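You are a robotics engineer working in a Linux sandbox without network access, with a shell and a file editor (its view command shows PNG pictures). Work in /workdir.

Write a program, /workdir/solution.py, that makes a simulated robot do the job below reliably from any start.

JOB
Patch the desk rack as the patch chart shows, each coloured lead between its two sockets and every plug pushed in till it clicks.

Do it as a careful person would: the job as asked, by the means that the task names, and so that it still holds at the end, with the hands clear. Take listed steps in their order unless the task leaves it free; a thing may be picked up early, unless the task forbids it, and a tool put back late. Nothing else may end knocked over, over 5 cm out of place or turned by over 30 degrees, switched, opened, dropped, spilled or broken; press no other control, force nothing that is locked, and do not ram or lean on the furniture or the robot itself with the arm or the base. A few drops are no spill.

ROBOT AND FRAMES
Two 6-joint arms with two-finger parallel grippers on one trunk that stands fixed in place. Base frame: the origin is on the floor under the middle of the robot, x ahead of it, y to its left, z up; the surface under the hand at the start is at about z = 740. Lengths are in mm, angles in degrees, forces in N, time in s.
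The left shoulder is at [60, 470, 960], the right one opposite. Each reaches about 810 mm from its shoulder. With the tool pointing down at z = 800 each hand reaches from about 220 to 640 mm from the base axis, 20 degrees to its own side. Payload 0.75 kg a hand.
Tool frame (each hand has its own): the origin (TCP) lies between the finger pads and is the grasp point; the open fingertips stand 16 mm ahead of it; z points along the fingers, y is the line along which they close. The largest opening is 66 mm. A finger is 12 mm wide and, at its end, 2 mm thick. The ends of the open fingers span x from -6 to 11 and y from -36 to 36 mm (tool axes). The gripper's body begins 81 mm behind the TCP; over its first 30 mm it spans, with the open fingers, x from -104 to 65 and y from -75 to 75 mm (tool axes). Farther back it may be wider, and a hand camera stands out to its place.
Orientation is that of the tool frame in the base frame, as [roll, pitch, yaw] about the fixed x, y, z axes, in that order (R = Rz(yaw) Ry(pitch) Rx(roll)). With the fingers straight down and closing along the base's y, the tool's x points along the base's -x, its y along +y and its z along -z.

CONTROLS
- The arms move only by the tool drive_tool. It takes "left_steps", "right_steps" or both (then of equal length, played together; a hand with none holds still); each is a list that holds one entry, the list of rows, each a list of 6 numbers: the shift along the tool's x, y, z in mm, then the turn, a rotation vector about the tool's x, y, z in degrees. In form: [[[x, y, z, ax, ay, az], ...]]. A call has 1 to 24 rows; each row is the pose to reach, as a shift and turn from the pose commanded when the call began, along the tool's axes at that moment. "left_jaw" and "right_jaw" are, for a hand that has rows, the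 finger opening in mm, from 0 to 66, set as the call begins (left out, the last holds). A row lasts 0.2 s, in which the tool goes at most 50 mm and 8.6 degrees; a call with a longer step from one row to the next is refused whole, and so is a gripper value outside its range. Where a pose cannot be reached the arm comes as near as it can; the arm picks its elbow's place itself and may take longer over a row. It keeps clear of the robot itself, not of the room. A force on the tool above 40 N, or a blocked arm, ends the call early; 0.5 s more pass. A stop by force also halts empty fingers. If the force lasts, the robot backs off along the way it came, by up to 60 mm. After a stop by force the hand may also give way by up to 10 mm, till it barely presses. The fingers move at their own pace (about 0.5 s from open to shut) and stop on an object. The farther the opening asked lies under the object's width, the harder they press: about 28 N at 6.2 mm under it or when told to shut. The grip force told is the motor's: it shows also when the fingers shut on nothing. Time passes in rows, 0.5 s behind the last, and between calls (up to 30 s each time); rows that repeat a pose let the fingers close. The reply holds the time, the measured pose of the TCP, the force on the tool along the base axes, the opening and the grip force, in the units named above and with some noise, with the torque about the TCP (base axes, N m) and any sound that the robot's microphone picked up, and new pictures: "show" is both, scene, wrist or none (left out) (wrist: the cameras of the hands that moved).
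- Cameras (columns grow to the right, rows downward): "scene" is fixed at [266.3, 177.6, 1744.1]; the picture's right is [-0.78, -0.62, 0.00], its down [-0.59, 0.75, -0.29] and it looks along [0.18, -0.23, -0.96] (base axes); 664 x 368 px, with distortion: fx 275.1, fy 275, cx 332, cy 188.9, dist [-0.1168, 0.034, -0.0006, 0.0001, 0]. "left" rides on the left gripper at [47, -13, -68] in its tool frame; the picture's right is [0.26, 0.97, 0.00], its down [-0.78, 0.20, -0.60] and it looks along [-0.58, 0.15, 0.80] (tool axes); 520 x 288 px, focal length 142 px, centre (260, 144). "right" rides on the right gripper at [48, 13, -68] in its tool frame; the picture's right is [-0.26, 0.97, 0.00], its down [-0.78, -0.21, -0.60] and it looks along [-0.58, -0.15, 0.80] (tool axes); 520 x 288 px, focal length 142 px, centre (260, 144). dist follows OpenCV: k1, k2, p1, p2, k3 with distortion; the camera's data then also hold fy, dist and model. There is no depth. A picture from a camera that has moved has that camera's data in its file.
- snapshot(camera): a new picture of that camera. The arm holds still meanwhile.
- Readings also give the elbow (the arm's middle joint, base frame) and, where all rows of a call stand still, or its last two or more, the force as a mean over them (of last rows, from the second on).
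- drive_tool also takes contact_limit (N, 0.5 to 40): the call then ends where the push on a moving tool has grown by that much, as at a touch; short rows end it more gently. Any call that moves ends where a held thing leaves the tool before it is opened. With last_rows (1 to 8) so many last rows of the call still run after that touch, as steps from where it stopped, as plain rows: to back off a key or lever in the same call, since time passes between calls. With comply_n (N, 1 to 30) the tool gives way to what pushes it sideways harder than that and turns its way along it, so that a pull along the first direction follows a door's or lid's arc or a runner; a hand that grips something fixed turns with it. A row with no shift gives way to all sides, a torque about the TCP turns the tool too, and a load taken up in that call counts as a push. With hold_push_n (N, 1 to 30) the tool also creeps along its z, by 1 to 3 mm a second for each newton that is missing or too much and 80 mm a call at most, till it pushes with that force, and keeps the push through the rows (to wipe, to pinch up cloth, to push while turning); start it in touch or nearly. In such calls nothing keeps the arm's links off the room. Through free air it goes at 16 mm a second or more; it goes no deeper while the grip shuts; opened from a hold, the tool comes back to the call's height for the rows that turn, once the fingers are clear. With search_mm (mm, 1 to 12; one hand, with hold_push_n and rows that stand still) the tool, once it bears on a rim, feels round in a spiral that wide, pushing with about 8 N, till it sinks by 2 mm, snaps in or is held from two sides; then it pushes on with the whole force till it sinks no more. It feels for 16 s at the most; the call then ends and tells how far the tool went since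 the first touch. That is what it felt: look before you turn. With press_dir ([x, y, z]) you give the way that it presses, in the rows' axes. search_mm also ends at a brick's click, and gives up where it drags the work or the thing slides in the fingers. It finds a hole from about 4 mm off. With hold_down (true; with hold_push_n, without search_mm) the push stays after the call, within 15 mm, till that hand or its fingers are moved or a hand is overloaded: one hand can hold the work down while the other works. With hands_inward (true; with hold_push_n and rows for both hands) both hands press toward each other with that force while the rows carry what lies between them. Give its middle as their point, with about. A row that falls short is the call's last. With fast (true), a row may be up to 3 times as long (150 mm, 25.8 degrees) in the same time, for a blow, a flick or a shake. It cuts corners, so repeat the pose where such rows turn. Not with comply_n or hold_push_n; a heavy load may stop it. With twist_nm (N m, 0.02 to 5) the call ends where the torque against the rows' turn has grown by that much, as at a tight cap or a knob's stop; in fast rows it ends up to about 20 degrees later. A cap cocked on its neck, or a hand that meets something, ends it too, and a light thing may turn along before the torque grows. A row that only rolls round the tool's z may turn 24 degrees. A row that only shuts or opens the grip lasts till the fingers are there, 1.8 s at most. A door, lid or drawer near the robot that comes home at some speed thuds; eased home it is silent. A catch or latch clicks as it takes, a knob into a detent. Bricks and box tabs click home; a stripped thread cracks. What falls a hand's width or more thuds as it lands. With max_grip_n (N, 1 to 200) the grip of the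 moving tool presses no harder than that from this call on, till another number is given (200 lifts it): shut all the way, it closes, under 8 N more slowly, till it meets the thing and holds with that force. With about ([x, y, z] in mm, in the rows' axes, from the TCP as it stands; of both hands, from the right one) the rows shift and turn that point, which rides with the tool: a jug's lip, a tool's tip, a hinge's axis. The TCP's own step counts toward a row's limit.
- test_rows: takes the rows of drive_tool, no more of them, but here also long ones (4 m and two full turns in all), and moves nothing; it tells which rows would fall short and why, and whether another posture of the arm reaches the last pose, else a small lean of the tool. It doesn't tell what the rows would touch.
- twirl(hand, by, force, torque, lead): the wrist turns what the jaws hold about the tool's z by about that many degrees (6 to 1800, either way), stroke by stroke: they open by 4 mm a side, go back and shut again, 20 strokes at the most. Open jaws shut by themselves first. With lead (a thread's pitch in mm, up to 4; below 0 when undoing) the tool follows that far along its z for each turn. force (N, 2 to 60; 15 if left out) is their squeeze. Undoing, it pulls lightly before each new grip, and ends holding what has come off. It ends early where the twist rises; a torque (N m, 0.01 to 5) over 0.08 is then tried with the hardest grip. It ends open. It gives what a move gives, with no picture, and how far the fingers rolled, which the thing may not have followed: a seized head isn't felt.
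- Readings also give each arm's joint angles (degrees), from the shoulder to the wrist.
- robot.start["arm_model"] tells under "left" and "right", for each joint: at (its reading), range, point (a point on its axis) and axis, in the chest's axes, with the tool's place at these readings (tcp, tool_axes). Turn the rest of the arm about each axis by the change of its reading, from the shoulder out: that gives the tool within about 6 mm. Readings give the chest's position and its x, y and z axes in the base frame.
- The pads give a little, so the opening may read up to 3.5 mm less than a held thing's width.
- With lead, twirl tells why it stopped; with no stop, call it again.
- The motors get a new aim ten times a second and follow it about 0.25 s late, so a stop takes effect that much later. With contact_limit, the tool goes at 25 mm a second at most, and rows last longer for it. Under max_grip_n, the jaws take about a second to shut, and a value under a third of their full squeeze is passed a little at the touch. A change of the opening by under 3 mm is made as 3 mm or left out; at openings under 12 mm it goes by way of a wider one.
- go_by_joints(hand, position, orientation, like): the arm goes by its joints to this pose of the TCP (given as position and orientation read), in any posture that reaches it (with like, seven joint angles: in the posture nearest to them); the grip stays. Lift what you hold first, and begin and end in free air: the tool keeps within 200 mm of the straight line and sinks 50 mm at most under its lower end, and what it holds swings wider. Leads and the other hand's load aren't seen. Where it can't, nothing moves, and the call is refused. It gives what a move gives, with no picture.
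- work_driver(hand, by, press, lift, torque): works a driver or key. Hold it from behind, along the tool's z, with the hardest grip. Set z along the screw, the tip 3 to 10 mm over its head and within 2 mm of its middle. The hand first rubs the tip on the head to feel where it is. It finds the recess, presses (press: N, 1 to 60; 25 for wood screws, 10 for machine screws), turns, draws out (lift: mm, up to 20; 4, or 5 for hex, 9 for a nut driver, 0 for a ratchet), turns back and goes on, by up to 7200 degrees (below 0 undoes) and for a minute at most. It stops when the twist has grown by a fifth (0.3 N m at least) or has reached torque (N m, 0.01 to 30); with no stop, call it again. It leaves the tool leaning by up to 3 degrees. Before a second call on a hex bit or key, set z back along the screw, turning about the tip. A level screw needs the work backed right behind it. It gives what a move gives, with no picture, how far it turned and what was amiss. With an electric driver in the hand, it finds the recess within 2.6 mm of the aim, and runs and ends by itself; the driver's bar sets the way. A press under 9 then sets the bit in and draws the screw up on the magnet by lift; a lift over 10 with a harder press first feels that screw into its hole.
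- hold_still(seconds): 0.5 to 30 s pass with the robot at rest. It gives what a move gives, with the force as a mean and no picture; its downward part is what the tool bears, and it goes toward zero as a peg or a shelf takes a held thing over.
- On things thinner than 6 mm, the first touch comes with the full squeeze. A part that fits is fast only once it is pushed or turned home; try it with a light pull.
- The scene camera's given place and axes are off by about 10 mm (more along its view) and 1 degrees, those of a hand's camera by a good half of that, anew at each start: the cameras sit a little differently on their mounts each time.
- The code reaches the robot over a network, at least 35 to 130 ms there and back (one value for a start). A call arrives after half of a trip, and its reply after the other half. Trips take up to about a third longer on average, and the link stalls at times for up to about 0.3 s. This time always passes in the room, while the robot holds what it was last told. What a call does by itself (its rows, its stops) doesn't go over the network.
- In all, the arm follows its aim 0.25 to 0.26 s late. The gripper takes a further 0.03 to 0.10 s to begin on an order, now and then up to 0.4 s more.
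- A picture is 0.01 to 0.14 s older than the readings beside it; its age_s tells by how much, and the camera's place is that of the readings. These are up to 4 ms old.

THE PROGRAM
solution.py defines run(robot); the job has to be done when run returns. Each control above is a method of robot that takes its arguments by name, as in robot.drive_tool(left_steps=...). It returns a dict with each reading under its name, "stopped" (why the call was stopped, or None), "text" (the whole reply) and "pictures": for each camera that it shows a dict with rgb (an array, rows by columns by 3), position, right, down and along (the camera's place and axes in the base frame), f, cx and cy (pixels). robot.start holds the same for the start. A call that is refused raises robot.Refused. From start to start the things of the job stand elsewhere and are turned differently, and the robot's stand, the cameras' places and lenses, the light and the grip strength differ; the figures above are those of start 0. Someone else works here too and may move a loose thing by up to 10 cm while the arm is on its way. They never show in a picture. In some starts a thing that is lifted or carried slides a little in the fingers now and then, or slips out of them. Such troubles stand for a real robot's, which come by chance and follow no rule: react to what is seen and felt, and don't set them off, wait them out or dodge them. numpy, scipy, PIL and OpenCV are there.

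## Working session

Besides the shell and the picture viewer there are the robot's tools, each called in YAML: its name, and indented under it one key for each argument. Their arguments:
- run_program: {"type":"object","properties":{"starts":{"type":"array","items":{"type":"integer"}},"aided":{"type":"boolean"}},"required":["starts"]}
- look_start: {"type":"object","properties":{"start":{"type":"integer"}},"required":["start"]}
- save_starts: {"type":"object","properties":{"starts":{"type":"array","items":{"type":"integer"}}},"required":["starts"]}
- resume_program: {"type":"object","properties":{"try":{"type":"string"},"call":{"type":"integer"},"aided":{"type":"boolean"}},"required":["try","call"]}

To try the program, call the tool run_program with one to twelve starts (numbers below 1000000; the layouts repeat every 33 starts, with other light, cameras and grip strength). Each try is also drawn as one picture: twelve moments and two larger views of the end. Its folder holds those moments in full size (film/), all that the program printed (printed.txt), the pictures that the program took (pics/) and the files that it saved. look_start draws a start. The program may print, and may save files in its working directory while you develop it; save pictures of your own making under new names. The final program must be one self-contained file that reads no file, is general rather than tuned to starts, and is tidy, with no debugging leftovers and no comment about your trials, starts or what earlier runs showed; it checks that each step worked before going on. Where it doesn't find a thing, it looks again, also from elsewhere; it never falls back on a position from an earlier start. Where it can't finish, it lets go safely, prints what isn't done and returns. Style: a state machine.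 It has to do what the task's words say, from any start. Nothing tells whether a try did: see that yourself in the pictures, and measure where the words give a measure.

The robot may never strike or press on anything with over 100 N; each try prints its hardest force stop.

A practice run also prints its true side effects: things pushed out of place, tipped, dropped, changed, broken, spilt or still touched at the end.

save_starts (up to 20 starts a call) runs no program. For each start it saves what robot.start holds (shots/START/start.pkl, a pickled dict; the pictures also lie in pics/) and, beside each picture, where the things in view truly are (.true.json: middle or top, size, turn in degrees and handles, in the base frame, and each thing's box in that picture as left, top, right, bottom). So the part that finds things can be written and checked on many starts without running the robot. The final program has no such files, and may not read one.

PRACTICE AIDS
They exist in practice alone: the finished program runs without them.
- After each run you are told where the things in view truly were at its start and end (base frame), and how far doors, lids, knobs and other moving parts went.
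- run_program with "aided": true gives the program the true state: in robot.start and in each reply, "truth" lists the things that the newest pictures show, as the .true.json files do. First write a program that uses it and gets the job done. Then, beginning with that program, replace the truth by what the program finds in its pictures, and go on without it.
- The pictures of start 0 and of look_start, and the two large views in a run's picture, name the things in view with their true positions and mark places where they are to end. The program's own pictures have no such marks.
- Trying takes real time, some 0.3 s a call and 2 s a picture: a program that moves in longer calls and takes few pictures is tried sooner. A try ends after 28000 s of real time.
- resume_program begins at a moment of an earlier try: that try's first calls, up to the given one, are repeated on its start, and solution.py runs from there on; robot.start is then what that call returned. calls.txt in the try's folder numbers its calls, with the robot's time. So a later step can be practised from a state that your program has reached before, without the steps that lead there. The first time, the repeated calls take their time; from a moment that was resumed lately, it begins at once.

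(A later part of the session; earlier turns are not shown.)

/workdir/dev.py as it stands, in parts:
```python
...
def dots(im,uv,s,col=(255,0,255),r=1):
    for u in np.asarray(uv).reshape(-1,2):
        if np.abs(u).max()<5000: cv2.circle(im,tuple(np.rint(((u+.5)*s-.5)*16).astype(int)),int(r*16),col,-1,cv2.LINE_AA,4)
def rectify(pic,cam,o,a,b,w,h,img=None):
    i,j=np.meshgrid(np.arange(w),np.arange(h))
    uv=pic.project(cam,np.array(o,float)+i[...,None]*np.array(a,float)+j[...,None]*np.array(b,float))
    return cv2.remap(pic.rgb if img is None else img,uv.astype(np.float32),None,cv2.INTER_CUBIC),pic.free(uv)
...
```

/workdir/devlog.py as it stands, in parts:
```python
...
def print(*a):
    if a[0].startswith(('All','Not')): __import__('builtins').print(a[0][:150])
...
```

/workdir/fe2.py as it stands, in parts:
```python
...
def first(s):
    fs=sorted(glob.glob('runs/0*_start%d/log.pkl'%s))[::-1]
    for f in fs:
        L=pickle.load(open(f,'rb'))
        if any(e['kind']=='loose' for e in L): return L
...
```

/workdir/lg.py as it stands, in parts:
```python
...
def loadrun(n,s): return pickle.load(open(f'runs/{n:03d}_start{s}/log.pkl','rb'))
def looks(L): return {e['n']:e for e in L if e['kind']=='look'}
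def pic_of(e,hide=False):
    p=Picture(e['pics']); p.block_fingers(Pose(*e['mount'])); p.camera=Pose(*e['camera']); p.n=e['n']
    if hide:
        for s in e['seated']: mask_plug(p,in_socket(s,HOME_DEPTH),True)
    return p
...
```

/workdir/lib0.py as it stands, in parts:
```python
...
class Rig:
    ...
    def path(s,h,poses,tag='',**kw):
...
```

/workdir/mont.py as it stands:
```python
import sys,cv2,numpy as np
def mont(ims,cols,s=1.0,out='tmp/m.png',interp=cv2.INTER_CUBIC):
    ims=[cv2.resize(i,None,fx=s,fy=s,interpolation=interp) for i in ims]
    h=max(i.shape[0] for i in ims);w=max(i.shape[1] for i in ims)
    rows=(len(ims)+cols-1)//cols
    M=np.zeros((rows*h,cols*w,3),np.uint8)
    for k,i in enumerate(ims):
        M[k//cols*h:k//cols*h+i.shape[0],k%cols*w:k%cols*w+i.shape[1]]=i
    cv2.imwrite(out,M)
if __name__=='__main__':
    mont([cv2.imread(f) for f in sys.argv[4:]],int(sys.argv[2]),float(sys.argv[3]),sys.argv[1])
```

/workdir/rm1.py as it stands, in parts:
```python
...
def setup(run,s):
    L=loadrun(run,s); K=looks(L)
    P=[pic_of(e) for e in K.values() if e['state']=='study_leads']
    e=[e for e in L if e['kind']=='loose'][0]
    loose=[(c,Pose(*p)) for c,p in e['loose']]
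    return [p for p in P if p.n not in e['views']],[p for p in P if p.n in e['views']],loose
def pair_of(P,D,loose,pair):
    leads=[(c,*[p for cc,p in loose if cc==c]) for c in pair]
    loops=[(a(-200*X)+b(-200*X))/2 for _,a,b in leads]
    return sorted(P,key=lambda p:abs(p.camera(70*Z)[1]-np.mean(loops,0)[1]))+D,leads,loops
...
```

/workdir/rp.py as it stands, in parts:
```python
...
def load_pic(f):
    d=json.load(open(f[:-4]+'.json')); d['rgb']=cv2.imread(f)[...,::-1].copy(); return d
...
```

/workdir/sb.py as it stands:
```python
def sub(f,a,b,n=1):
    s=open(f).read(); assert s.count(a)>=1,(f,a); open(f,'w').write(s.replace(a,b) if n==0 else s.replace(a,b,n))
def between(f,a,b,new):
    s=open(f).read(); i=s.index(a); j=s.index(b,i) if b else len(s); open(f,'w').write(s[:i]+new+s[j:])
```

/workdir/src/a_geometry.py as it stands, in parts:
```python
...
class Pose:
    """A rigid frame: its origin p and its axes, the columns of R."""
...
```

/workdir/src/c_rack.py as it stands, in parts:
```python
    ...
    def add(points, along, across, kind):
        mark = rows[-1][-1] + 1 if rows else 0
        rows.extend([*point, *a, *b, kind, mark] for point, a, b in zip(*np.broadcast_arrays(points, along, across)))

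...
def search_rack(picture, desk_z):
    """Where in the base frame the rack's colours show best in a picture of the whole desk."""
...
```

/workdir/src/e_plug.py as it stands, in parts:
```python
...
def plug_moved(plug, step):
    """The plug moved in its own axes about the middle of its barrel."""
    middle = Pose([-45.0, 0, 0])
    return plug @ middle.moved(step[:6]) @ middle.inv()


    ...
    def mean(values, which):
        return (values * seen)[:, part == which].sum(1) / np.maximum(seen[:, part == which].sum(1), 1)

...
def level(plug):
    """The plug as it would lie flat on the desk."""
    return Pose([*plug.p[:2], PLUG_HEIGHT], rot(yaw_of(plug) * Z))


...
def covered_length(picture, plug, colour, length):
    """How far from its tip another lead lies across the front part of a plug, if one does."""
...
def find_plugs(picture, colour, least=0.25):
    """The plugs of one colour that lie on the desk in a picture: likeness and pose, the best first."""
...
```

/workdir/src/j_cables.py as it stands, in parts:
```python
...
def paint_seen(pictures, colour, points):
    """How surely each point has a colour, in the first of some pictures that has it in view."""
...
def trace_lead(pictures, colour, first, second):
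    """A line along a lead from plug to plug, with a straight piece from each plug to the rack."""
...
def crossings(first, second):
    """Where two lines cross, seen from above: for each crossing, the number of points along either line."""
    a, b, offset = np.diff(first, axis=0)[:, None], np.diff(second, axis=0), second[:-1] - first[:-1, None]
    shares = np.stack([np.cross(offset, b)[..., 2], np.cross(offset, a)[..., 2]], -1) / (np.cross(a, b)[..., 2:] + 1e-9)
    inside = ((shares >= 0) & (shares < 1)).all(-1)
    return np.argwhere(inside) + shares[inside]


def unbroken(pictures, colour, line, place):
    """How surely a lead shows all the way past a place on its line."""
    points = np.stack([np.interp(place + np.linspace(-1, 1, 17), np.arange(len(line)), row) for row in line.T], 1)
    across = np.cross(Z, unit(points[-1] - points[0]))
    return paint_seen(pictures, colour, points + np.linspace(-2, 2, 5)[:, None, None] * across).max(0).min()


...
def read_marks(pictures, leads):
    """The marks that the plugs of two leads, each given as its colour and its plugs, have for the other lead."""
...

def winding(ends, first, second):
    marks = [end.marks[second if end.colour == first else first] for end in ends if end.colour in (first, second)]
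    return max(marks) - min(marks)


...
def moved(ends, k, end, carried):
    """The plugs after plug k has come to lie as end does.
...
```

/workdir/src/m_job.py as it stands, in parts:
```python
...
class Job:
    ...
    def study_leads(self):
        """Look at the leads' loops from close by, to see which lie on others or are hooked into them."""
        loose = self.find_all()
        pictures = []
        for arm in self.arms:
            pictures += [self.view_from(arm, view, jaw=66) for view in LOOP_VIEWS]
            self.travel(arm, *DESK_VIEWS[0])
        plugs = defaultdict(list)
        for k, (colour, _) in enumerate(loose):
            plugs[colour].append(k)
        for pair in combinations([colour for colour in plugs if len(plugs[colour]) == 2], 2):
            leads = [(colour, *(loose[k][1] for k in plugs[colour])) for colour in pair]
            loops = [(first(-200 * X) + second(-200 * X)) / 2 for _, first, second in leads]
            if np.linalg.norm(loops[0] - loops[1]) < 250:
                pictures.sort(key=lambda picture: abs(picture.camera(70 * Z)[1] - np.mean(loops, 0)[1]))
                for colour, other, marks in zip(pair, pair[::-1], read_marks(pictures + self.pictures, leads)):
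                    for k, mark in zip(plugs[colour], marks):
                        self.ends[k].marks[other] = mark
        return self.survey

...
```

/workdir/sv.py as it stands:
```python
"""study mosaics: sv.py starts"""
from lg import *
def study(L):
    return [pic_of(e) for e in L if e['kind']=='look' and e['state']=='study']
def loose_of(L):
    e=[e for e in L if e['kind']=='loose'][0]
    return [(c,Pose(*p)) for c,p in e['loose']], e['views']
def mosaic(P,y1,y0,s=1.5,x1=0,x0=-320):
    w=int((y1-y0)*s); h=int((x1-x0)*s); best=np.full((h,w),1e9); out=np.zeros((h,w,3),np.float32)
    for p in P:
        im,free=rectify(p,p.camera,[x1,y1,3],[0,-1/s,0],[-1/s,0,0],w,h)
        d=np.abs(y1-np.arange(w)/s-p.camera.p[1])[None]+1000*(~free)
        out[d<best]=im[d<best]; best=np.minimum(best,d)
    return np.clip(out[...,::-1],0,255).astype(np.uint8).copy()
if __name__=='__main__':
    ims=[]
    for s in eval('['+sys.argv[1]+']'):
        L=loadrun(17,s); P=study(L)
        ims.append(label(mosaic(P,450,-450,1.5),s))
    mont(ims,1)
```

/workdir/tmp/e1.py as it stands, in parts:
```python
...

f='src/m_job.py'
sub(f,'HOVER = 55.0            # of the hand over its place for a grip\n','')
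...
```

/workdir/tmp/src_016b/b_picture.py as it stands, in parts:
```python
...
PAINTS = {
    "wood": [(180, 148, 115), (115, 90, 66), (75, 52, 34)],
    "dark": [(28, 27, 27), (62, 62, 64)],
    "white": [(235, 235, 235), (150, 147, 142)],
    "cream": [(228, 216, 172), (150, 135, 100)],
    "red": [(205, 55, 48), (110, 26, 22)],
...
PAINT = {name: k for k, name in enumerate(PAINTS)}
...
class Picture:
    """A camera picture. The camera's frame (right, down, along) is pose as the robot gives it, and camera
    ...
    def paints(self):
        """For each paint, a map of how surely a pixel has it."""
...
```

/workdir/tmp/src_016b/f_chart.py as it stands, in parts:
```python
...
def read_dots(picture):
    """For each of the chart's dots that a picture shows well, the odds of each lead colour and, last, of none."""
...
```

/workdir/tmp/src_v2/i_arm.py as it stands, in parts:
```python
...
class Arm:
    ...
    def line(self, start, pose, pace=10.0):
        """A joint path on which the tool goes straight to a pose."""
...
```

View /workdir/tmp/m.png

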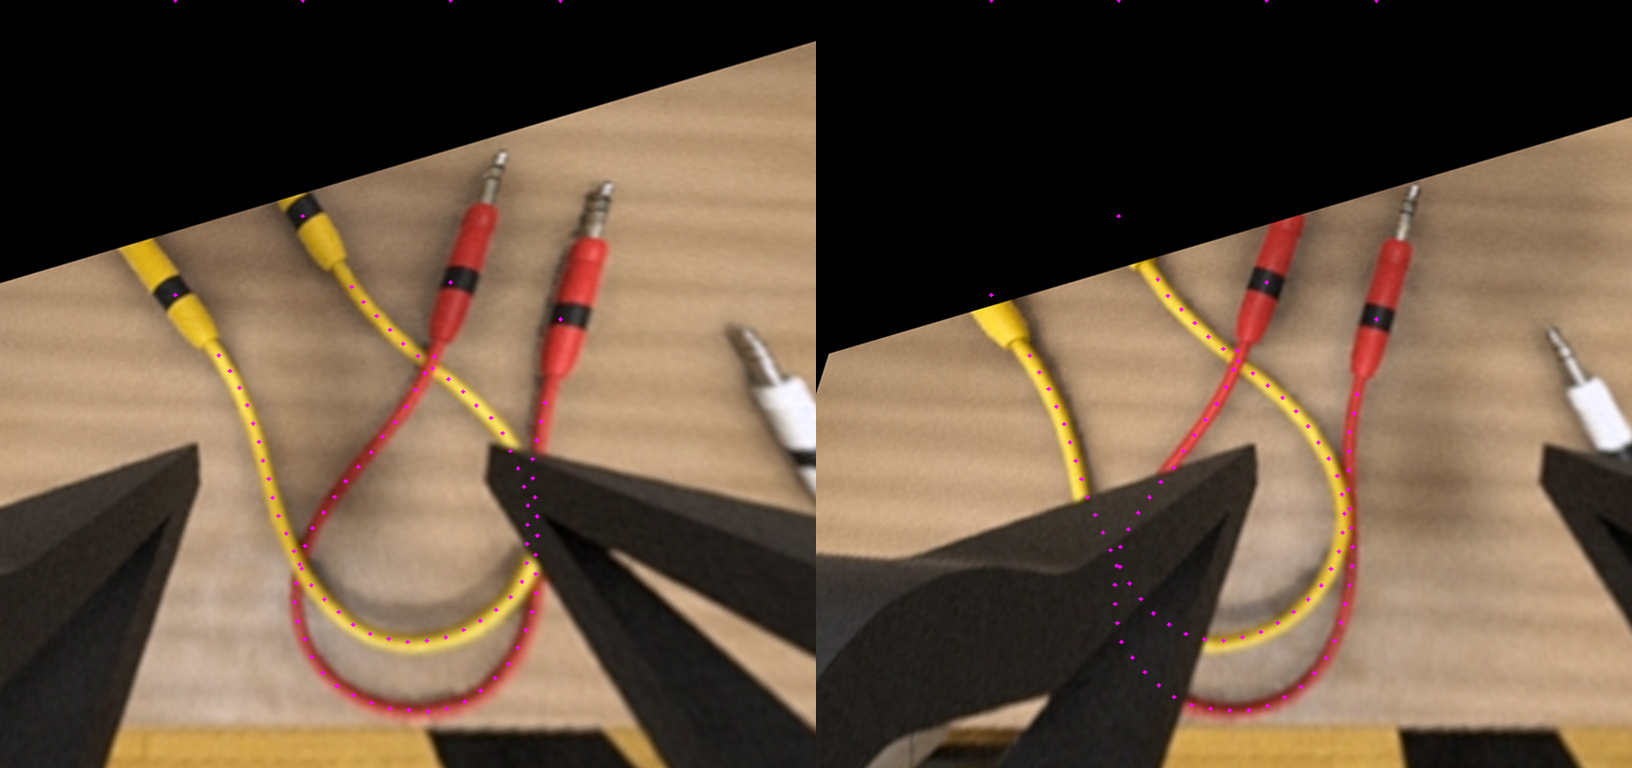

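```bash
cd /workdir && cat > rm2.py <<'E'
"""jitter test of read_marks"""
from rm1 import *
import os
seen=set(); rng=np.random.default_rng(0); part=int(sys.argv[1]); N=int(sys.argv[2])
only=eval(sys.argv[3]) if len(sys.argv)>3 else None
for d in sorted(glob.glob('runs/01[89]_*')+glob.glob('runs/02*'))[::-1]:
    s=int(d.split('start')[1]); run=int(d[5:8])
    if s in seen or not os.path.exists(d+'/log.pkl'): continue
    seen.add(s)
    if len(seen)%2!=part or (only and s not in only): continue
    P,D,loose=setup(run,s); cams={p.n:p.camera for p in P+D}; out=[]; t=time.time()
    cols=[c for c in COLS if sum(cc==c for cc,_ in loose)==2]
    for pair in combinations(cols,2):
        for p in P+D: p.camera=cams[p.n]
        pics,leads,loops=pair_of(P,D,loose,pair)
        if np.linalg.norm(loops[0]-loops[1])>250: continue
        lines=[trace_lead(pics,*l) for l in leads]
        if np.linalg.norm(lines[0][:,None]-lines[1],axis=-1).min()>15: continue
        res=Counter()
        for k in range(N):
            for p in P+D: p.camera=cams[p.n].moved(rng.normal(size=6)*[1,1,1,.3,.3,.3]*(k>0))
            ll=[(c,*[level(plug_moved(p,rng.normal(size=6)*[1.5,1.5,0,0,0,2]*(k>0))) for p in ps]) for c,*ps in leads]
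            res[str(read_marks(pics,ll)).replace(' ','')]+=1
        out.append('%s%s %s'%(pair[0][0],pair[1][0],dict(res)))
    print(run,s,' ; '.join(out).replace("'",""),round(time.time()-t),flush=True)
E
export OMP_NUM_THREADS=1; python rm2.py 0 16 > tmp/o0 & python rm2.py 1 16 > tmp/o1; wait; cat tmp/o0 tmp/o1
```

```text
21 44 bg {[[0,0],[1,1]]: 16} 12
19 5 yr {[[0,0],[1,1]]: 16} ; bg {[[0,0],[1,1]]: 16} 23
19 29 rw {[[0,0],[1,1]]: 16} 14
19 26 rw {[[0,0],[1,1]]: 16} ; bg {[[0,0],[1,1]]: 16} 26
19 23  3
19 14 wb {[[0,0],[1,1]]: 16} 14
19 0  4
18 6 yr {[[0,2],[1,3]]: 16} 15
18 30 rw {[[0,2],[1,-1]]: 16} 14
18 24 yr {[[0,0],[1,1]]: 16} 13
18 15 rw {[[0,-2],[1,-1]]: 16} ; bg {[[0,0],[1,1]]: 16} 26
21 49 yr {[[0,2],[1,3]]: 15, [[0,0],[1,1]]: 1} ; wb {[[0,0],[1,1]]: 16} 24
19 7  3
19 31 wb {[[0,0],[1,1]]: 16} 13
19 28 bg {[[0,-2],[-3,-1]]: 16} 13
19 25 yr {[[0,2],[1,-1]]: 16} ; bg {[[0,0],[1,1]]: 16} 23
19 19 yr {[[0,0],[1,1]]: 16} ; wb {[[0,0],[1,1]]: 15, [[0,-2],[-3,-1]]: 1} ; bg {[[0,0],[1,1]]: 16} 33
19 13 bg {[[0,2],[1,3]]: 16} 15
18 8 yr {[[0,2],[1,-1]]: 16} ; wb {[[0,0],[1,1]]: 16} 26
18 4 yr {[[0,2],[1,3]]: 16} ; wb {[[0,0],[1,1]]: 16} 24
18 27 rw {[[0,0],[1,1]]: 16} ; wb {[[0,2],[1,3]]: 16} 25
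18 22 bg {[[0,-2],[-3,-1]]: 16} 13
18 1 yr {[[0,-2],[1,-1]]: 16} 13
```

```bash
cd /workdir && cat > tmp/a.py <<'E'
import sys; sys.path.insert(0,'.')
from rm1 import *
rng=np.random.default_rng(1); ims=[]
for run,s,pair,good in ((21,49,('yellow','red'),[[0,2],[1,3]]),(19,19,('white','blue'),[[0,0],[1,1]])):
    P,D,loose=setup(run,s); cams={p.n:p.camera for p in P+D}
    pics,leads,loops=pair_of(P,D,loose,pair); yc=np.mean(loops,0)[1]; bad=0
    for k in range(50):
        for p in P+D: p.camera=cams[p.n].moved(rng.normal(size=6)*[1,1,1,.3,.3,.3])
        ll=[(c,*[level(plug_moved(p,rng.normal(size=6)*[1.5,1.5,0,0,0,2])) for p in ps]) for c,*ps in leads]
        r=read_marks(pics,ll)
        if r!=good:
            lines=[trace_lead(pics,*l) for l in ll]; pl=crossings(*lines)
            print(s,k,r,pl.tolist(),[(round(float(unbroken(pics,ll[0][0],lines[0],a)),2),round(float(unbroken(pics,ll[1][0],lines[1],t)),2)) for a,t in pl])
            S=1.7
            im,fr=rectify(pics[0],pics[0].camera,[0,yc+160,3],[0,-1/S,0],[-1/S,0,0],int(320*S),int(320*S))
            im=np.clip(im[...,::-1],0,255).astype(np.uint8).copy()
            for l,c in zip(lines,((255,0,255),(0,255,0))): dots(im,np.c_[(yc+160-l[:,1])*S,-l[:,0]*S],1,c,r=1.5)
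            bad+=1
            if bad<4: ims.append(im)
mont(ims,3)
E
python tmp/a.py | cut -c1-300
```

```text
49 17 [[0, 0], [1, 1]] [[7.4773175414382616, 1.973060681980944], [35.844835868749776, 14.558917059986603]] [(0.0, 0.0), (1.0, 0.0)]
49 22 [[0, 0], [1, 1]] [[8.53522996895273, 1.998371134481801], [36.10125385303246, 14.36058498283173]] [(0.0, 0.0), (1.0, 0.0)]
49 45 [[0, 0], [1, 1]] [[8.18200750875885, 2.191711003194378], [35.7242073733814, 14.420336538968805]] [(0.0, 0.32), (1.0, 0.0)]
19 44 [[0, -2], [-3, -1]] [[17.207468643869134, 39.62339442647978], [22.280186430891913, 34.62231741035582]] [(0.39, 0.8), (0.98, 0.0)]
```

View /workdir/tmp/m.png

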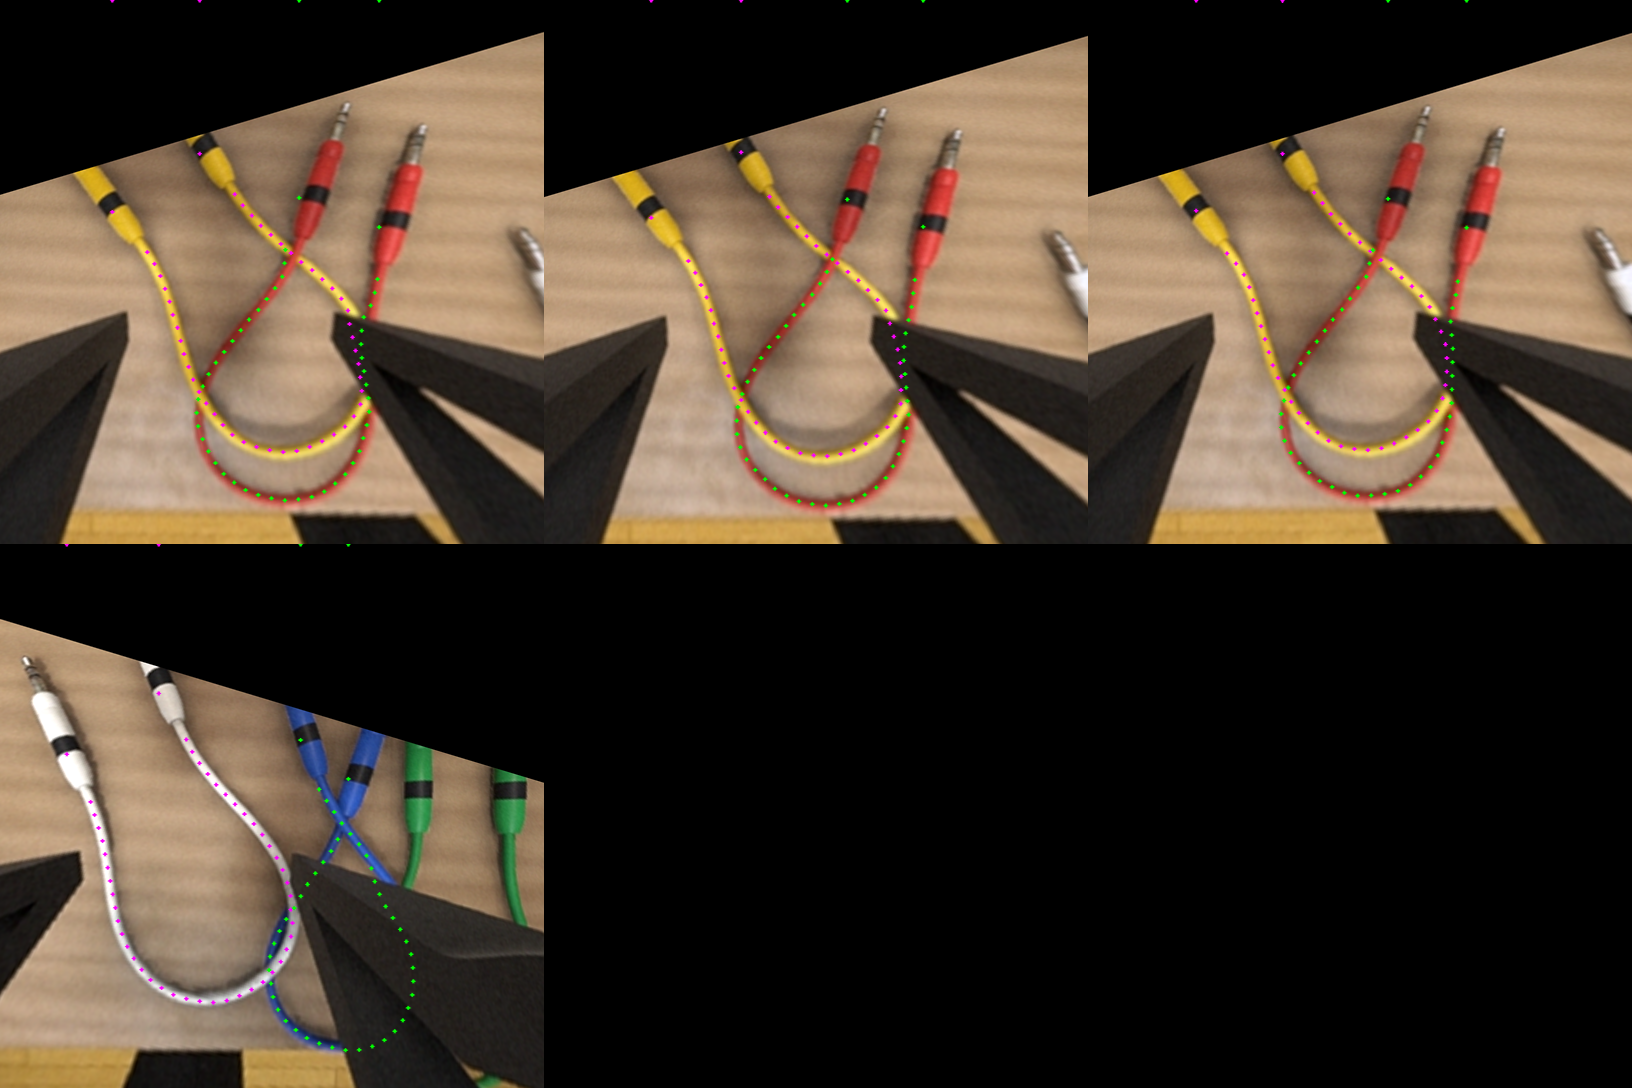

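```bash
cd /workdir && python - <<'E'
from sb import *
f='src/j_cables.py'
sub(f,'''    points = np.stack([np.interp(place + np.linspace(-1, 1, 17), np.arange(len(line)), row) for row in line.T], 1)
''','''    lengths = np.r_[0, np.linalg.norm(np.diff(line, axis=0), axis=1).cumsum()]
    stops = np.interp(place, np.arange(len(line)), lengths) + np.linspace(-8, 8, 17)
    points = np.stack([np.interp(stops, lengths, row) for row in line.T], 1)
''')
sub(f,'''def winding(ends''','''def agreed_marks(pictures, leads):
    """The marks that most of three readings give, each of which trusts another of the first pictures most."""
    readings = [read_marks([picture] + pictures, leads) for picture in pictures[:3]]
    return max(readings, key=readings.count)


def winding(ends''')
sub('src/m_job.py',"read_marks(pictures + self.pictures","agreed_marks(pictures + self.pictures")
sub('rm2.py',"res[str(read_marks(pics,ll)).replace(' ','')]+=1","""R=[read_marks([p]+pics,ll) for p in pics[:3]]; m=max(R,key=R.count); res[str(m).replace(' ','')+''.join('.x'[r!=m] for r in R)]+=1""")
E
export OMP_NUM_THREADS=1; python rm2.py 0 12 > tmp/o0 & python rm2.py 1 12 > tmp/o1; wait; cat tmp/o0 tmp/o1
```

```text
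21 44 bg {[[0,0],[1,1]]...: 12} 19
19 5 yr {[[0,0],[1,1]]...: 12} ; bg {[[0,0],[1,1]]...: 12} 40
19 29 rw {[[0,0],[1,1]]...: 12} 22
19 26 rw {[[0,0],[1,1]]...: 12} ; bg {[[0,0],[1,1]]...: 12} 44
19 23  3
19 14 wb {[[0,0],[1,1]]...: 10, [[0,0],[1,1]].x.: 1, [[0,0],[1,1]]..x: 1} 22
19 0  3
18 6 yr {[[0,2],[1,3]]...: 12} 22
18 30 rw {[[0,2],[1,-1]]...: 12} 22
18 24 yr {[[0,0],[1,1]].x.: 9, [[0,0],[1,1]]...: 3} 21
18 15 rw {[[0,-2],[1,-1]]...: 12} ; bg {[[0,0],[1,1]]...: 12} 46
21 49 yr {[[0,2],[1,3]]...: 11, [[0,2],[1,3]]..x: 1} ; wb {[[0,0],[1,1]]...: 12} 39
19 7  3
19 31 wb {[[0,0],[1,1]]...: 12} 21
19 28 bg {[[0,-2],[-3,-1]]...: 8, [[0,-2],[-3,-1]].x.: 4} 21
19 25 yr {[[0,2],[1,-1]].x.: 12} ; bg {[[0,0],[1,1]]...: 8, [[0,0],[1,1]]..x: 4} 43
19 19 yr {[[0,0],[1,1]]...: 12} ; wb {[[0,0],[1,1]]...: 11, [[0,0],[1,1]]..x: 1} ; bg {[[0,0],[1,1]]...: 12} 61
19 13 bg {[[0,2],[1,3]]...: 12} 23
18 8 yr {[[0,2],[1,-1]]...: 12} ; wb {[[0,0],[1,1]]...: 12} 45
18 4 yr {[[0,2],[1,3]]...: 11, [[0,2],[1,3]]..x: 1} ; wb {[[0,0],[1,1]]...: 12} 42
18 27 rw {[[0,0],[1,1]]...: 12} ; wb {[[0,2],[1,3]]...: 12} 42
18 22 bg {[[0,-2],[-3,-1]]...: 12} 23
18 1 yr {[[0,-2],[1,-1]]...: 12} 23
```

```bash
cd /workdir && cat > tmp/a.py <<'E'
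import sys; sys.path.insert(0,'.')
from rm1 import *
rng=np.random.default_rng(1); ims=[]
for run,s,pair in ((19,25,('yellow','red')),(18,24,('yellow','red')),(19,28,('blue','green'))):
    P,D,loose=setup(run,s); cams={p.n:p.camera for p in P+D}
    pics,ll,loops=pair_of(P,D,loose,pair); yc=np.mean(loops,0)[1]
    good=read_marks(pics,ll)
    for j in (0,1):
      for k in range(20):
        for p in P+D: p.camera=cams[p.n].moved(rng.normal(size=6)*[1,1,1,.3,.3,.3]*j)
        pp=[pics[j]]+pics
        r=read_marks(pp,ll)
        if r!=good or j==0:
            lines=[trace_lead(pp,*l) for l in ll]; pl=crossings(*lines)
            print(s,k,r,np.round(pl,1).tolist(),[(round(float(unbroken(pp,ll[0][0],lines[0],a)),2),round(float(unbroken(pp,ll[1][0],lines[1],t)),2)) for a,t in pl])
            S=1.7
            im,fr=rectify(pp[0],pp[0].camera,[0,yc+160,3],[0,-1/S,0],[-1/S,0,0],int(320*S),int(320*S))
            im=np.clip(im[...,::-1],0,255).astype(np.uint8).copy()
            for l,c in zip(lines,((255,0,255),(0,255,0))): dots(im,np.c_[(yc+160-l[:,1])*S,-l[:,0]*S],1,c,r=1.2)
            ims.append(im); break
mont(ims[0::2]+ims[1::2],3)
E
python tmp/a.py | cut -c1-300
```

```text
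25 0 [[0, 2], [1, -1]] [[22.6, 27.5], [42.7, 7.4]] [(0.92, 0.0), (0.0, 1.0)]
25 0 [[0, 0], [1, 1]] [[16.4, 21.8], [41.2, 7.4]] [(0.0, 0.0), (0.0, 0.97)]
24 0 [[0, 0], [1, 1]] [[40.9, 25.5], [46.8, 34.4]] [(0.0, 1.0), (0.0, 1.0)]
24 0 [[0, 2], [1, 3]] [[40.2, 25.6], [46.1, 36.9]] [(0.0, 0.99), (0.0, 1.0)]
28 0 [[0, -2], [-3, -1]] [[10.2, 37.1], [18.2, 28.8]] [(0.0, 1.0), (1.0, 0.0)]
28 2 [[0, 0], [1, 1]] [[10.3, 36.4], [19.0, 27.4]] [(0.0, 0.38), (1.0, 0.0)]
```

View /workdir/tmp/m.png

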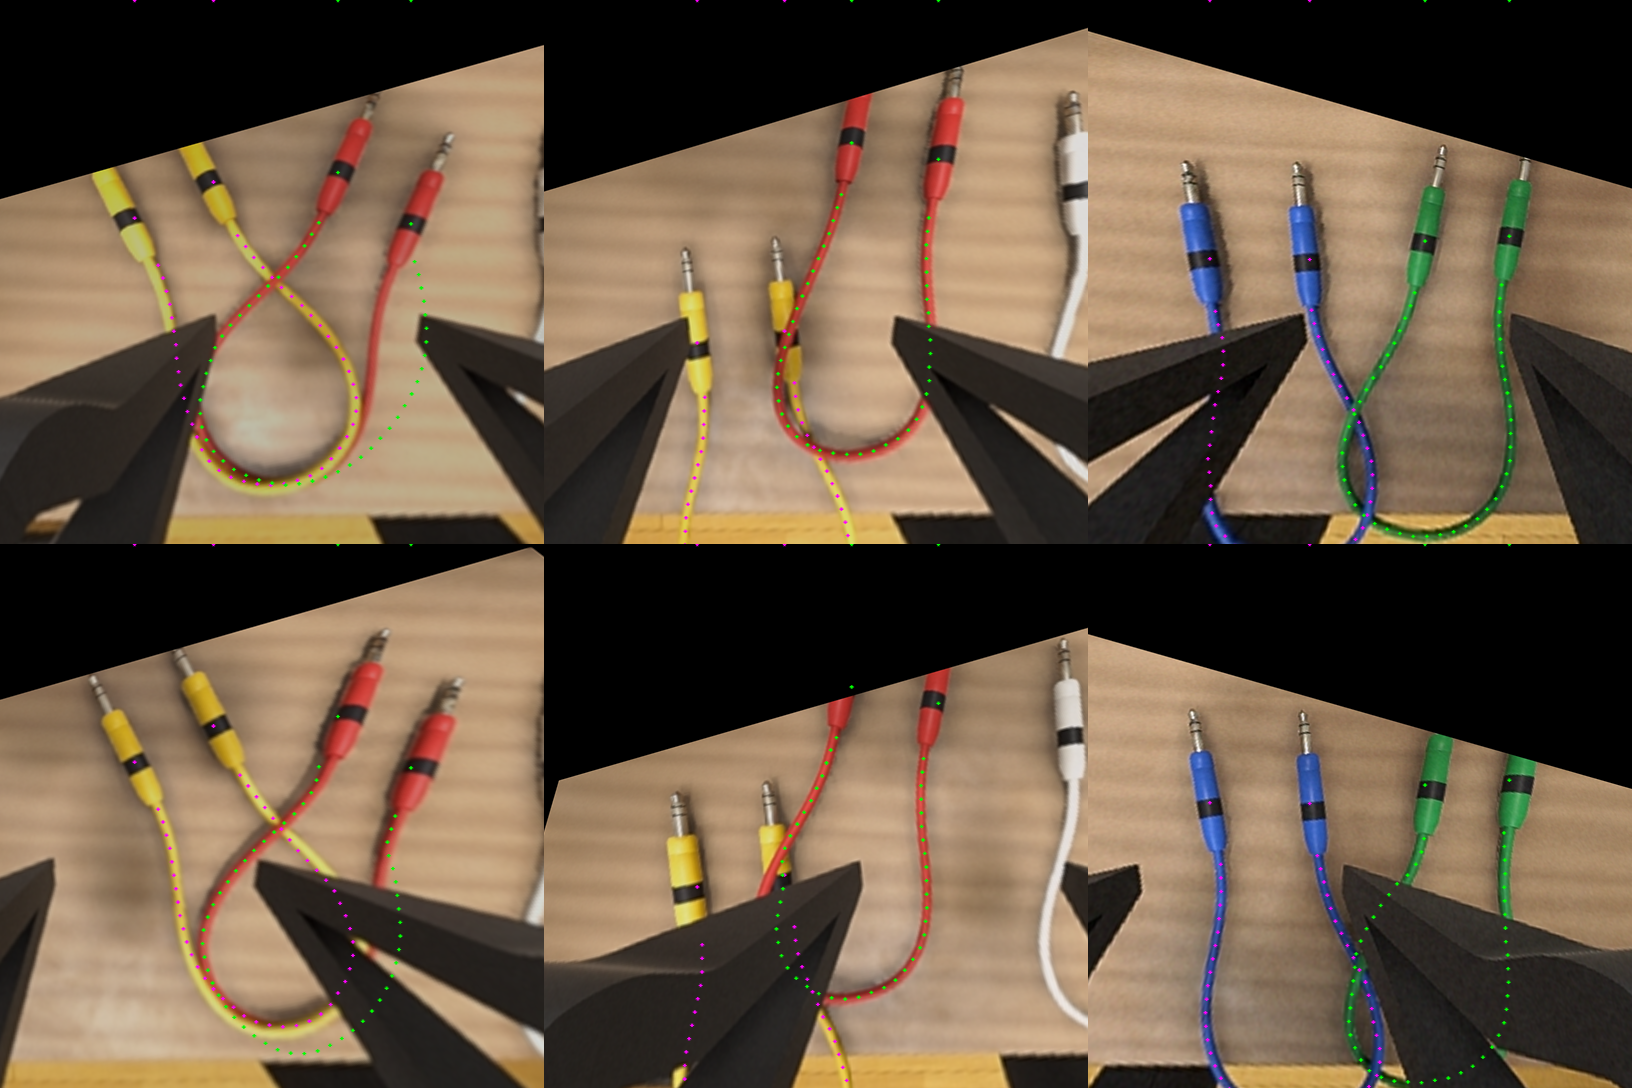

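```bash
cd /workdir && python - <<'E'
from sb import *
between('src/j_cables.py','def agreed_marks','def winding','')
sub('src/m_job.py',"agreed_marks(pictures + self.pictures","read_marks(pictures + self.pictures")
sub('rm2.py',"""R=[read_marks([p]+pics,ll) for p in pics[:3]]; m=max(R,key=R.count); res[str(m).replace(' ','')+''.join('.x'[r!=m] for r in R)]+=1""","res[str(read_marks(pics,ll)).replace(' ','')]+=1")
E
sed -n 1,100p src/b_picture.py; cat > tmp/a.py <<'E'
import sys; sys.path.insert(0,'.')
from rm1 import *
P,D,loose=setup(19,25)
pics,ll,loops=pair_of(P,D,loose,('yellow','red'))
p=pics[0]
ims=[bgr(p,1.5),cv2.resize((np.dstack([p.paints[PAINT[c]] for c in('white','yellow','red')])*255).astype(np.uint8),None,fx=1.5,fy=1.5)]
mont(ims,2)
E
python tmp/a.py
```

```text
# ---------------------------------------------------------------- pictures

WOOD = np.array([180.0, 148.0, 115.0])
PAINTS = {
    "wood": [(180, 148, 115), (115, 90, 66), (75, 52, 34)],
    "dark": [(28, 27, 27), (62, 62, 64)],
    "white": [(235, 235, 235), (150, 147, 142)],
    "cream": [(228, 216, 172), (150, 135, 100)],
    "red": [(205, 55, 48), (110, 26, 22)],
    "yellow": [(240, 205, 45), (170, 135, 20)],
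    "blue": [(50, 90, 210), (68, 90, 138), (36, 46, 76)],
    "green": [(50, 150, 60), (78, 148, 98), (42, 80, 48)],
}
PAINT = {name: k for k, name in enumerate(PAINTS)}
LEAD_COLOURS = ("red", "yellow", "blue", "white", "green")


def colour_features(rgb):
    rgb = np.asarray(rgb, np.float32)
    total = rgb.sum(-1) + 45.0
    r, g, b = (rgb[..., k] for k in range(3))
    return np.stack([(r - g) / total * 38.0, (b - g) / total * 30.0, np.log(total) * 3.0], -1)


class Picture:
    """A camera picture. The camera's frame (right, down, along) is pose as the robot gives it, and camera
    as it truly is in the desk frame."""

    def __init__(self, data):
        self.rgb = np.asarray(data["rgb"], np.float32)
        axes = np.stack([data["right"], data["down"], data["along"]], 1)
        self.pose = Pose(data["position"], Rotation.from_matrix(axes).as_matrix())
        self.focal = np.array([data["f"], data.get("fy", data["f"])])
        self.centre = np.array([data["cx"], data["cy"]]) - 0.5
        self.dist = data.get("dist")
        self.size = np.array(self.rgb.shape[1::-1])
        self.blocked = np.zeros(self.rgb.shape[:2], np.uint8)
        self.rgb = self._balanced()
        self.camera = self._paints = None

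    def _balanced(self):
        """The picture with the desk's wood brought to its standard colour."""
        pixels = self.rgb[::3, ::3].reshape(-1, 3) + 1.0
        ratio = np.log(pixels[:, ::2] / pixels[:, 1:2])
        lit = pixels[:, 1] > 70
        middle = np.log(WOOD[::2] / WOOD[1])
        for reach in (0.13, 0.08, 0.06):
            wood = lit & (np.abs(ratio - middle).max(1) < reach)
            if wood.mean() < 0.02:
                return self.rgb
            middle = np.median(ratio[wood], 0)
        green = np.percentile(pixels[wood, 1], 60)
        return self.rgb * (WOOD / (green * np.exp([middle[0], 0.0, middle[1]]))).astype(np.float32)

    @property
    def paints(self):
        """For each paint, a map of how surely a pixel has it."""
        if self._paints is None:
            features = colour_features(cv2.GaussianBlur(self.rgb, (0, 0), 0.6))
            cost = np.stack([np.min([((features - colour_features(c)) ** 2).sum(-1) for c in shades], 0)
                             for shades in PAINTS.values()])
            odds = np.exp(cost.min(0) - cost)
            self._paints = (odds / odds.sum(0)).astype(np.float32)
        return self._paints

    def pixel(self, local):
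        """Pixels of points given in the camera's frame."""
        depth = local[..., 2:]
        xy = local[..., :2] / np.maximum(depth, 1.0)
        if self.dist is not None:
            k1, k2, p1, p2, k3 = self.dist
            x, y = np.clip(xy[..., 0], -3, 3), np.clip(xy[..., 1], -3, 3)
            r = x * x + y * y
            grow = 1 + r * (k1 + r * (k2 + r * k3))
            xy = np.stack([x * grow + 2 * p1 * x * y + p2 * (r + 2 * x * x),
                           y * grow + p1 * (r + 2 * y * y) + 2 * p2 * x * y], -1)
        return np.where(depth > 1.0, xy * self.focal + self.centre, -1e4)

    def project(self, camera, points):
        return self.pixel((points - camera.p) @ camera.R)

    def free(self, uv, margin=2.0):
        """Whether pixels lie in the picture and aren't hidden by the hand."""
        inside = ((uv >= margin) & (uv <= self.size - 1 - margin)).all(-1)
        col, row = np.moveaxis(np.clip(np.rint(uv), 0, self.size - 1).astype(int), -1, 0)
        return inside & (self.blocked[row, col] == 0)

    def block_fingers(self, mount):
        """Mark what the fingers hide: what is dark grey below the line through their tips."""
        a, b = self.project(mount, np.array([[10.0, -30, 17], [10, 30, 17]]))
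        rows, cols = np.indices(self.blocked.shape)
        smooth = cv2.blur(self.rgb, (3, 3))
        grey = (smooth.max(-1) < 125) & (np.ptp(smooth, axis=-1) < 22)
        grey &= rows - a[1] > (cols - a[0]) * (b[1] - a[1]) / (b[0] - a[0])
        _, parts = cv2.connectedComponents(cv2.morphologyEx(grey.astype(np.uint8), cv2.MORPH_OPEN, np.ones((5, 5))))
        fingers = np.isin(parts, parts[-40:]) & (parts > 0)
        self.blocked = cv2.dilate(fingers.astype(np.uint8), np.ones((5, 5)))

    def paint_at(self, paint, uv):
```

View /workdir/tmp/m.png

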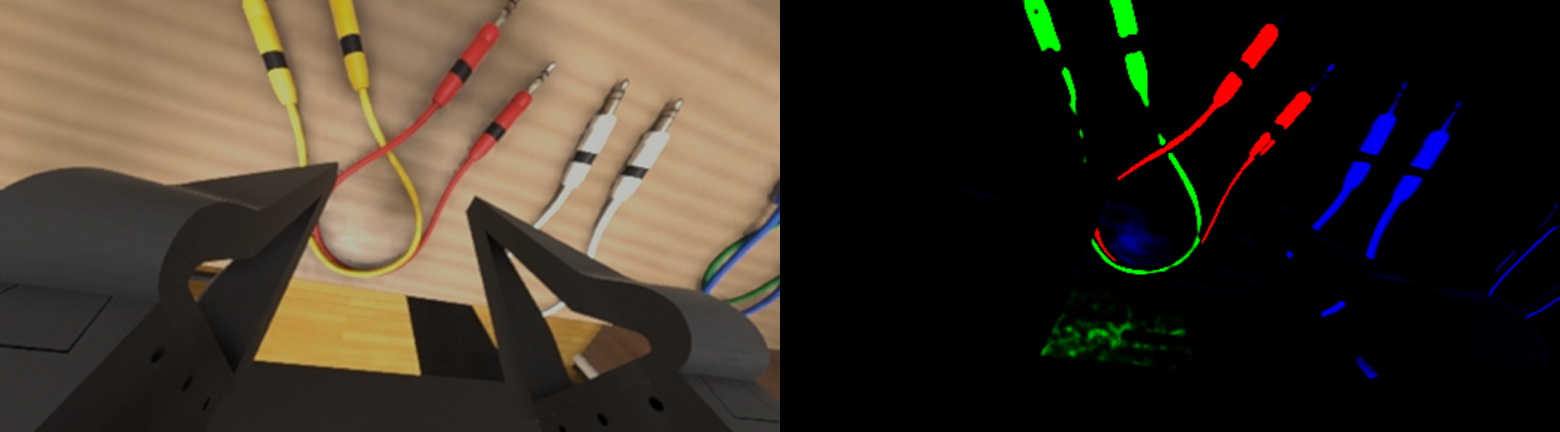

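```bash
cd /workdir && cat > tmp/a.py <<'E'
import sys; sys.path.insert(0,'.')
from rm1 import *
import dev,os
OLD={k:list(v) for k,v in PAINTS.items()}
NEW={**OLD,'red':OLD['red']+[(198,74,60)],'yellow':OLD['yellow']+[(218,194,70)]}
seen=set(); part=int(sys.argv[1])
for d in sorted(glob.glob('runs/01[89]_*')+glob.glob('runs/02*'))[::-1]:
    s=int(d.split('start')[1]); run=int(d[5:8])
    if s in seen or not os.path.exists(d+'/log.pkl'): continue
    seen.add(s)
    if len(seen)%2!=part: continue
    out=[]
    for PP in (OLD,NEW):
        PAINTS.update(PP)
        P,D,loose=setup(run,s); o=''
        for c in ('red','yellow'):
            f=sorted([v for p in D for v,_ in find_plugs(p,c)])[::-1]+[0,0,0]
            f0=[v for v,_ in find_plugs(D[0],c)]+[0,0,0]
            pics,ll,loops=pair_of(P,D,loose,(c,c))
            line=trace_lead(pics,*ll[0])[2:-2]
            o+=' %s %.2f %.2f %.2f tr %.2f'%(c[0],*f0[:3],paint_seen(pics,c,line).mean())
        out.append(o)
    print(s,' |'.join(out),flush=True)
E
export OMP_NUM_THREADS=1; python tmp/a.py 0 > tmp/o0 & python tmp/a.py 1 > tmp/o1; wait; cat tmp/o0 tmp/o1
```

```text
44  r 0.72 0.71 0.55 tr 0.99 y 0.93 0.90 0.29 tr 0.98 | r 0.89 0.87 0.76 tr 1.00 y 0.96 0.96 0.34 tr 1.00
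5  r 0.87 0.86 0.76 tr 0.99 y 0.90 0.90 0.29 tr 0.94 | r 0.90 0.88 0.33 tr 1.00 y 0.96 0.94 0.34 tr 0.95
29  r 0.78 0.75 0.31 tr 0.90 y 0.91 0.88 0.71 tr 1.00 | r 0.89 0.83 0.35 tr 0.95 y 0.95 0.93 0.33 tr 1.00
26  r 0.75 0.68 0.55 tr 0.99 y 0.89 0.76 0.42 tr 0.56 | r 0.90 0.88 0.77 tr 1.00 y 0.95 0.92 0.44 tr 0.99
23  r 0.75 0.70 0.00 tr 0.96 y 0.86 0.80 0.74 tr 0.75 | r 0.90 0.87 0.72 tr 1.00 y 0.94 0.92 0.31 tr 1.00
14  r 0.84 0.82 0.68 tr 0.98 y 0.91 0.91 0.36 tr 0.99 | r 0.91 0.91 0.26 tr 1.00 y 0.96 0.93 0.34 tr 1.00
0  r 0.77 0.77 0.67 tr 0.99 y 0.87 0.73 0.73 tr 0.99 | r 0.86 0.86 0.00 tr 1.00 y 0.93 0.91 0.35 tr 1.00
6  r 0.83 0.80 0.68 tr 0.95 y 0.87 0.60 0.57 tr 0.97 | r 0.89 0.88 0.33 tr 0.97 y 0.96 0.69 0.60 tr 0.98
30  r 0.89 0.86 0.80 tr 0.96 y 0.89 0.82 0.45 tr 1.00 | r 0.93 0.93 0.84 tr 0.96 y 0.95 0.94 0.51 tr 1.00
24  r 0.79 0.72 0.62 tr 1.00 y 0.38 0.37 0.36 tr 0.84 | r 0.89 0.88 0.38 tr 1.00 y 0.69 0.42 0.40 tr 0.92
15  r 0.85 0.84 0.71 tr 0.95 y 0.88 0.87 0.71 tr 0.99 | r 0.91 0.90 0.78 tr 0.97 y 0.94 0.94 0.39 tr 1.00
49  r 0.72 0.67 0.43 tr 0.80 y 0.91 0.90 0.35 tr 0.97 | r 0.86 0.84 0.29 tr 0.93 y 0.95 0.94 0.38 tr 0.99
7  r 0.88 0.85 0.25 tr 0.98 y 0.92 0.48 0.48 tr 1.00 | r 0.92 0.91 0.34 tr 1.00 y 0.95 0.52 0.49 tr 1.00
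31  r 0.60 0.59 0.00 tr 0.69 y 0.86 0.69 0.69 tr 0.64 | r 0.81 0.81 0.68 tr 0.99 y 0.92 0.89 0.27 tr 0.99
28  r 0.68 0.66 0.54 tr 0.82 y 0.89 0.89 0.70 tr 0.98 | r 0.87 0.85 0.00 tr 1.00 y 0.94 0.93 0.36 tr 1.00
25  r 0.64 0.44 0.00 tr 0.42 y 0.89 0.87 0.65 tr 0.72 | r 0.83 0.78 0.73 tr 0.47 y 0.94 0.93 0.35 tr 0.96
19  r 0.86 0.85 0.74 tr 0.96 y 0.75 0.61 0.43 tr 0.99 | r 0.93 0.89 0.28 tr 0.98 y 0.79 0.62 0.52 tr 1.00
13  r 0.84 0.83 0.77 tr 0.99 y 0.91 0.91 0.32 tr 0.94 | r 0.92 0.91 0.29 tr 1.00 y 0.95 0.95 0.37 tr 1.00
8  r 0.85 0.84 0.75 tr 0.96 y 0.89 0.75 0.42 tr 0.96 | r 0.91 0.89 0.35 tr 0.98 y 0.96 0.94 0.50 tr 0.96
4  r 0.81 0.70 0.61 tr 0.96 y 0.90 0.89 0.27 tr 0.97 | r 0.90 0.89 0.75 tr 0.98 y 0.95 0.93 0.33 tr 0.98
27  r 0.94 0.90 0.83 tr 0.91 y 0.91 0.91 0.46 tr 1.00 | r 0.94 0.94 0.82 tr 0.91 y 0.95 0.92 0.50 tr 1.00
22  r 0.85 0.84 0.73 tr 1.00 y 0.80 0.68 0.52 tr 1.00 | r 0.92 0.90 0.27 tr 1.00 y 0.92 0.75 0.61 tr 0.99
1  r 0.71 0.69 0.42 tr 0.94 y 0.90 0.90 0.31 tr 0.95 | r 0.89 0.84 0.53 tr 0.96 y 0.95 0.95 0.34 tr 0.95
```

```bash
cd /workdir && cat > tmp/a.py <<'E'
import sys; sys.path.insert(0,'.')
from rm1 import *
import dev,os
OLD={k:list(v) for k,v in PAINTS.items()}
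NEW={**OLD,'red':OLD['red']+[(198,74,60)],'yellow':OLD['yellow']+[(218,194,70)]}
seen=set(); part=int(sys.argv[1])
for d in sorted(glob.glob('runs/01[89]_*')+glob.glob('runs/02*'))[::-1]:
    s=int(d.split('start')[1]); run=int(d[5:8])
    if s in seen or not os.path.exists(d+'/log.pkl'): continue
    seen.add(s)
    if len(seen)%2!=part: continue
    out=[]; L=loadrun(run,s); K=looks(L)
    for PP in (OLD,NEW):
        PAINTS.update(PP)
        o=''
        E=[e for e in K.values() if e['state']=='read_chart'][::2]
        odds=sum(read_dots(pic_of(e)) for e in E)
        o+=''.join('RYBWG-'[k] if v>0.9 else 'rybwg_'[k] if v>0 else '?' for k,v in zip(odds.argmax(1),odds.max(1)))
        sc=Picture(load_pic(d+'/pics/000_scene.png')); o+=' %s'%search_rack(sc,740)[:2]
        cov=[]
        for e in L:
            if e['kind']=='plug' and e['state']=='lift':
                cov.append(int(covered_length(pic_of(K[e['n']]),Pose(*e['plug']),e['colour'],42)))
        o+=' %s'%[c for c in cov if c]
        out.append(o)
    print(s,' |'.join(out),flush=True)
E
export OMP_NUM_THREADS=1; python tmp/a.py 0 > tmp/o0 & python tmp/a.py 1 > tmp/o1; wait; cat tmp/o0 tmp/o1
```

```text
44 -RRYYBWG-BWG- [554.  -4.] [] |-RRYYBWG-BWG- [554.  -4.] []
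5 -RRYYBWG-BWG- [524. -16.] [8] |-RRYYBWG-BWG- [524. -10.] [8]
29 -RRYYBWG-BWG- [560. -16.] [] |-RRYYBWG-BWG- [560. -16.] []
26 -RRYYBWG-BWG- [560. -10.] [] |-RRYYBWG-BWG- [560.  -4.] []
23 -RRYYBWG-BWG- [572. -58.] [] |-RRYYBWG-BWG- [572. -52.] []
14 -RRYYBWG-BWG- [560. -10.] [] |-RRYYBWG-BWG- [560. -16.] []
0 -RRYYBWG-BWG- [560. -34.] [] |-RRYYBWG-BWG- [560. -46.] []
6 -RRYYBWG-BWG- [560.   2.] [] |-RRYYBWG-BWG- [560.  -4.] []
30 -RRYYBWG-BWG- [482. -16.] [] |-RRYYBWG-BWG- [482. -22.] []
24 -RRYYBWG-BWG- [560.   2.] [] |-RRYYBWG-BWG- [560.   2.] []
15 -RRYYBWG-BWG- [ 518. -124.] [] |-RRYYBWG-BWG- [ 518. -124.] []
49 -RRYYBWG-BWG- [554.  14.] [] |-RRYYBWG-BWG- [554.  14.] []
7 -RRYYBWG-BWG- [548.  38.] [] |-RRYYBWG-BWG- [548.  38.] []
31 -RRYYBWG-BWG- [536. -28.] [] |-RRYYBWG-BWG- [536. -22.] []
28 -RRYYBWG-BWG- [578.   8.] [] |-RRYYBWG-BWG- [578.  14.] []
25 -RRYYBWG-BWG- [554.  56.] [9, 11] |-RRYYBWG-BWG- [554.  56.] [9, 11]
19 -RRYYBWG-BWG- [566.  56.] [] |-RRYYBWG-BWG- [566.  56.] []
13 -RRYYBWG-BWG- [578.  14.] [] |-RRYYBWG-BWG- [578.   8.] []
8 -RRYYBWG-BWG- [536.  26.] [] |-RRYYBWG-BWG- [536.  26.] []
4 -RRYYBWG-BWG- [548.   2.] [] |-RRYYBWG-BWG- [548.   2.] []
27 -RRYYBWG-BWG- [572. -28.] [] |-RRYYBWG-BWG- [572. -22.] []
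22 -RRYYBWG-BWG- [548.  14.] [] |-RRYYBWG-BWG- [548.  14.] []
1 -RRYYBWG-BWG- [542.  56.] [] |-RRYYBWG-BWG- [542.  56.] []
```

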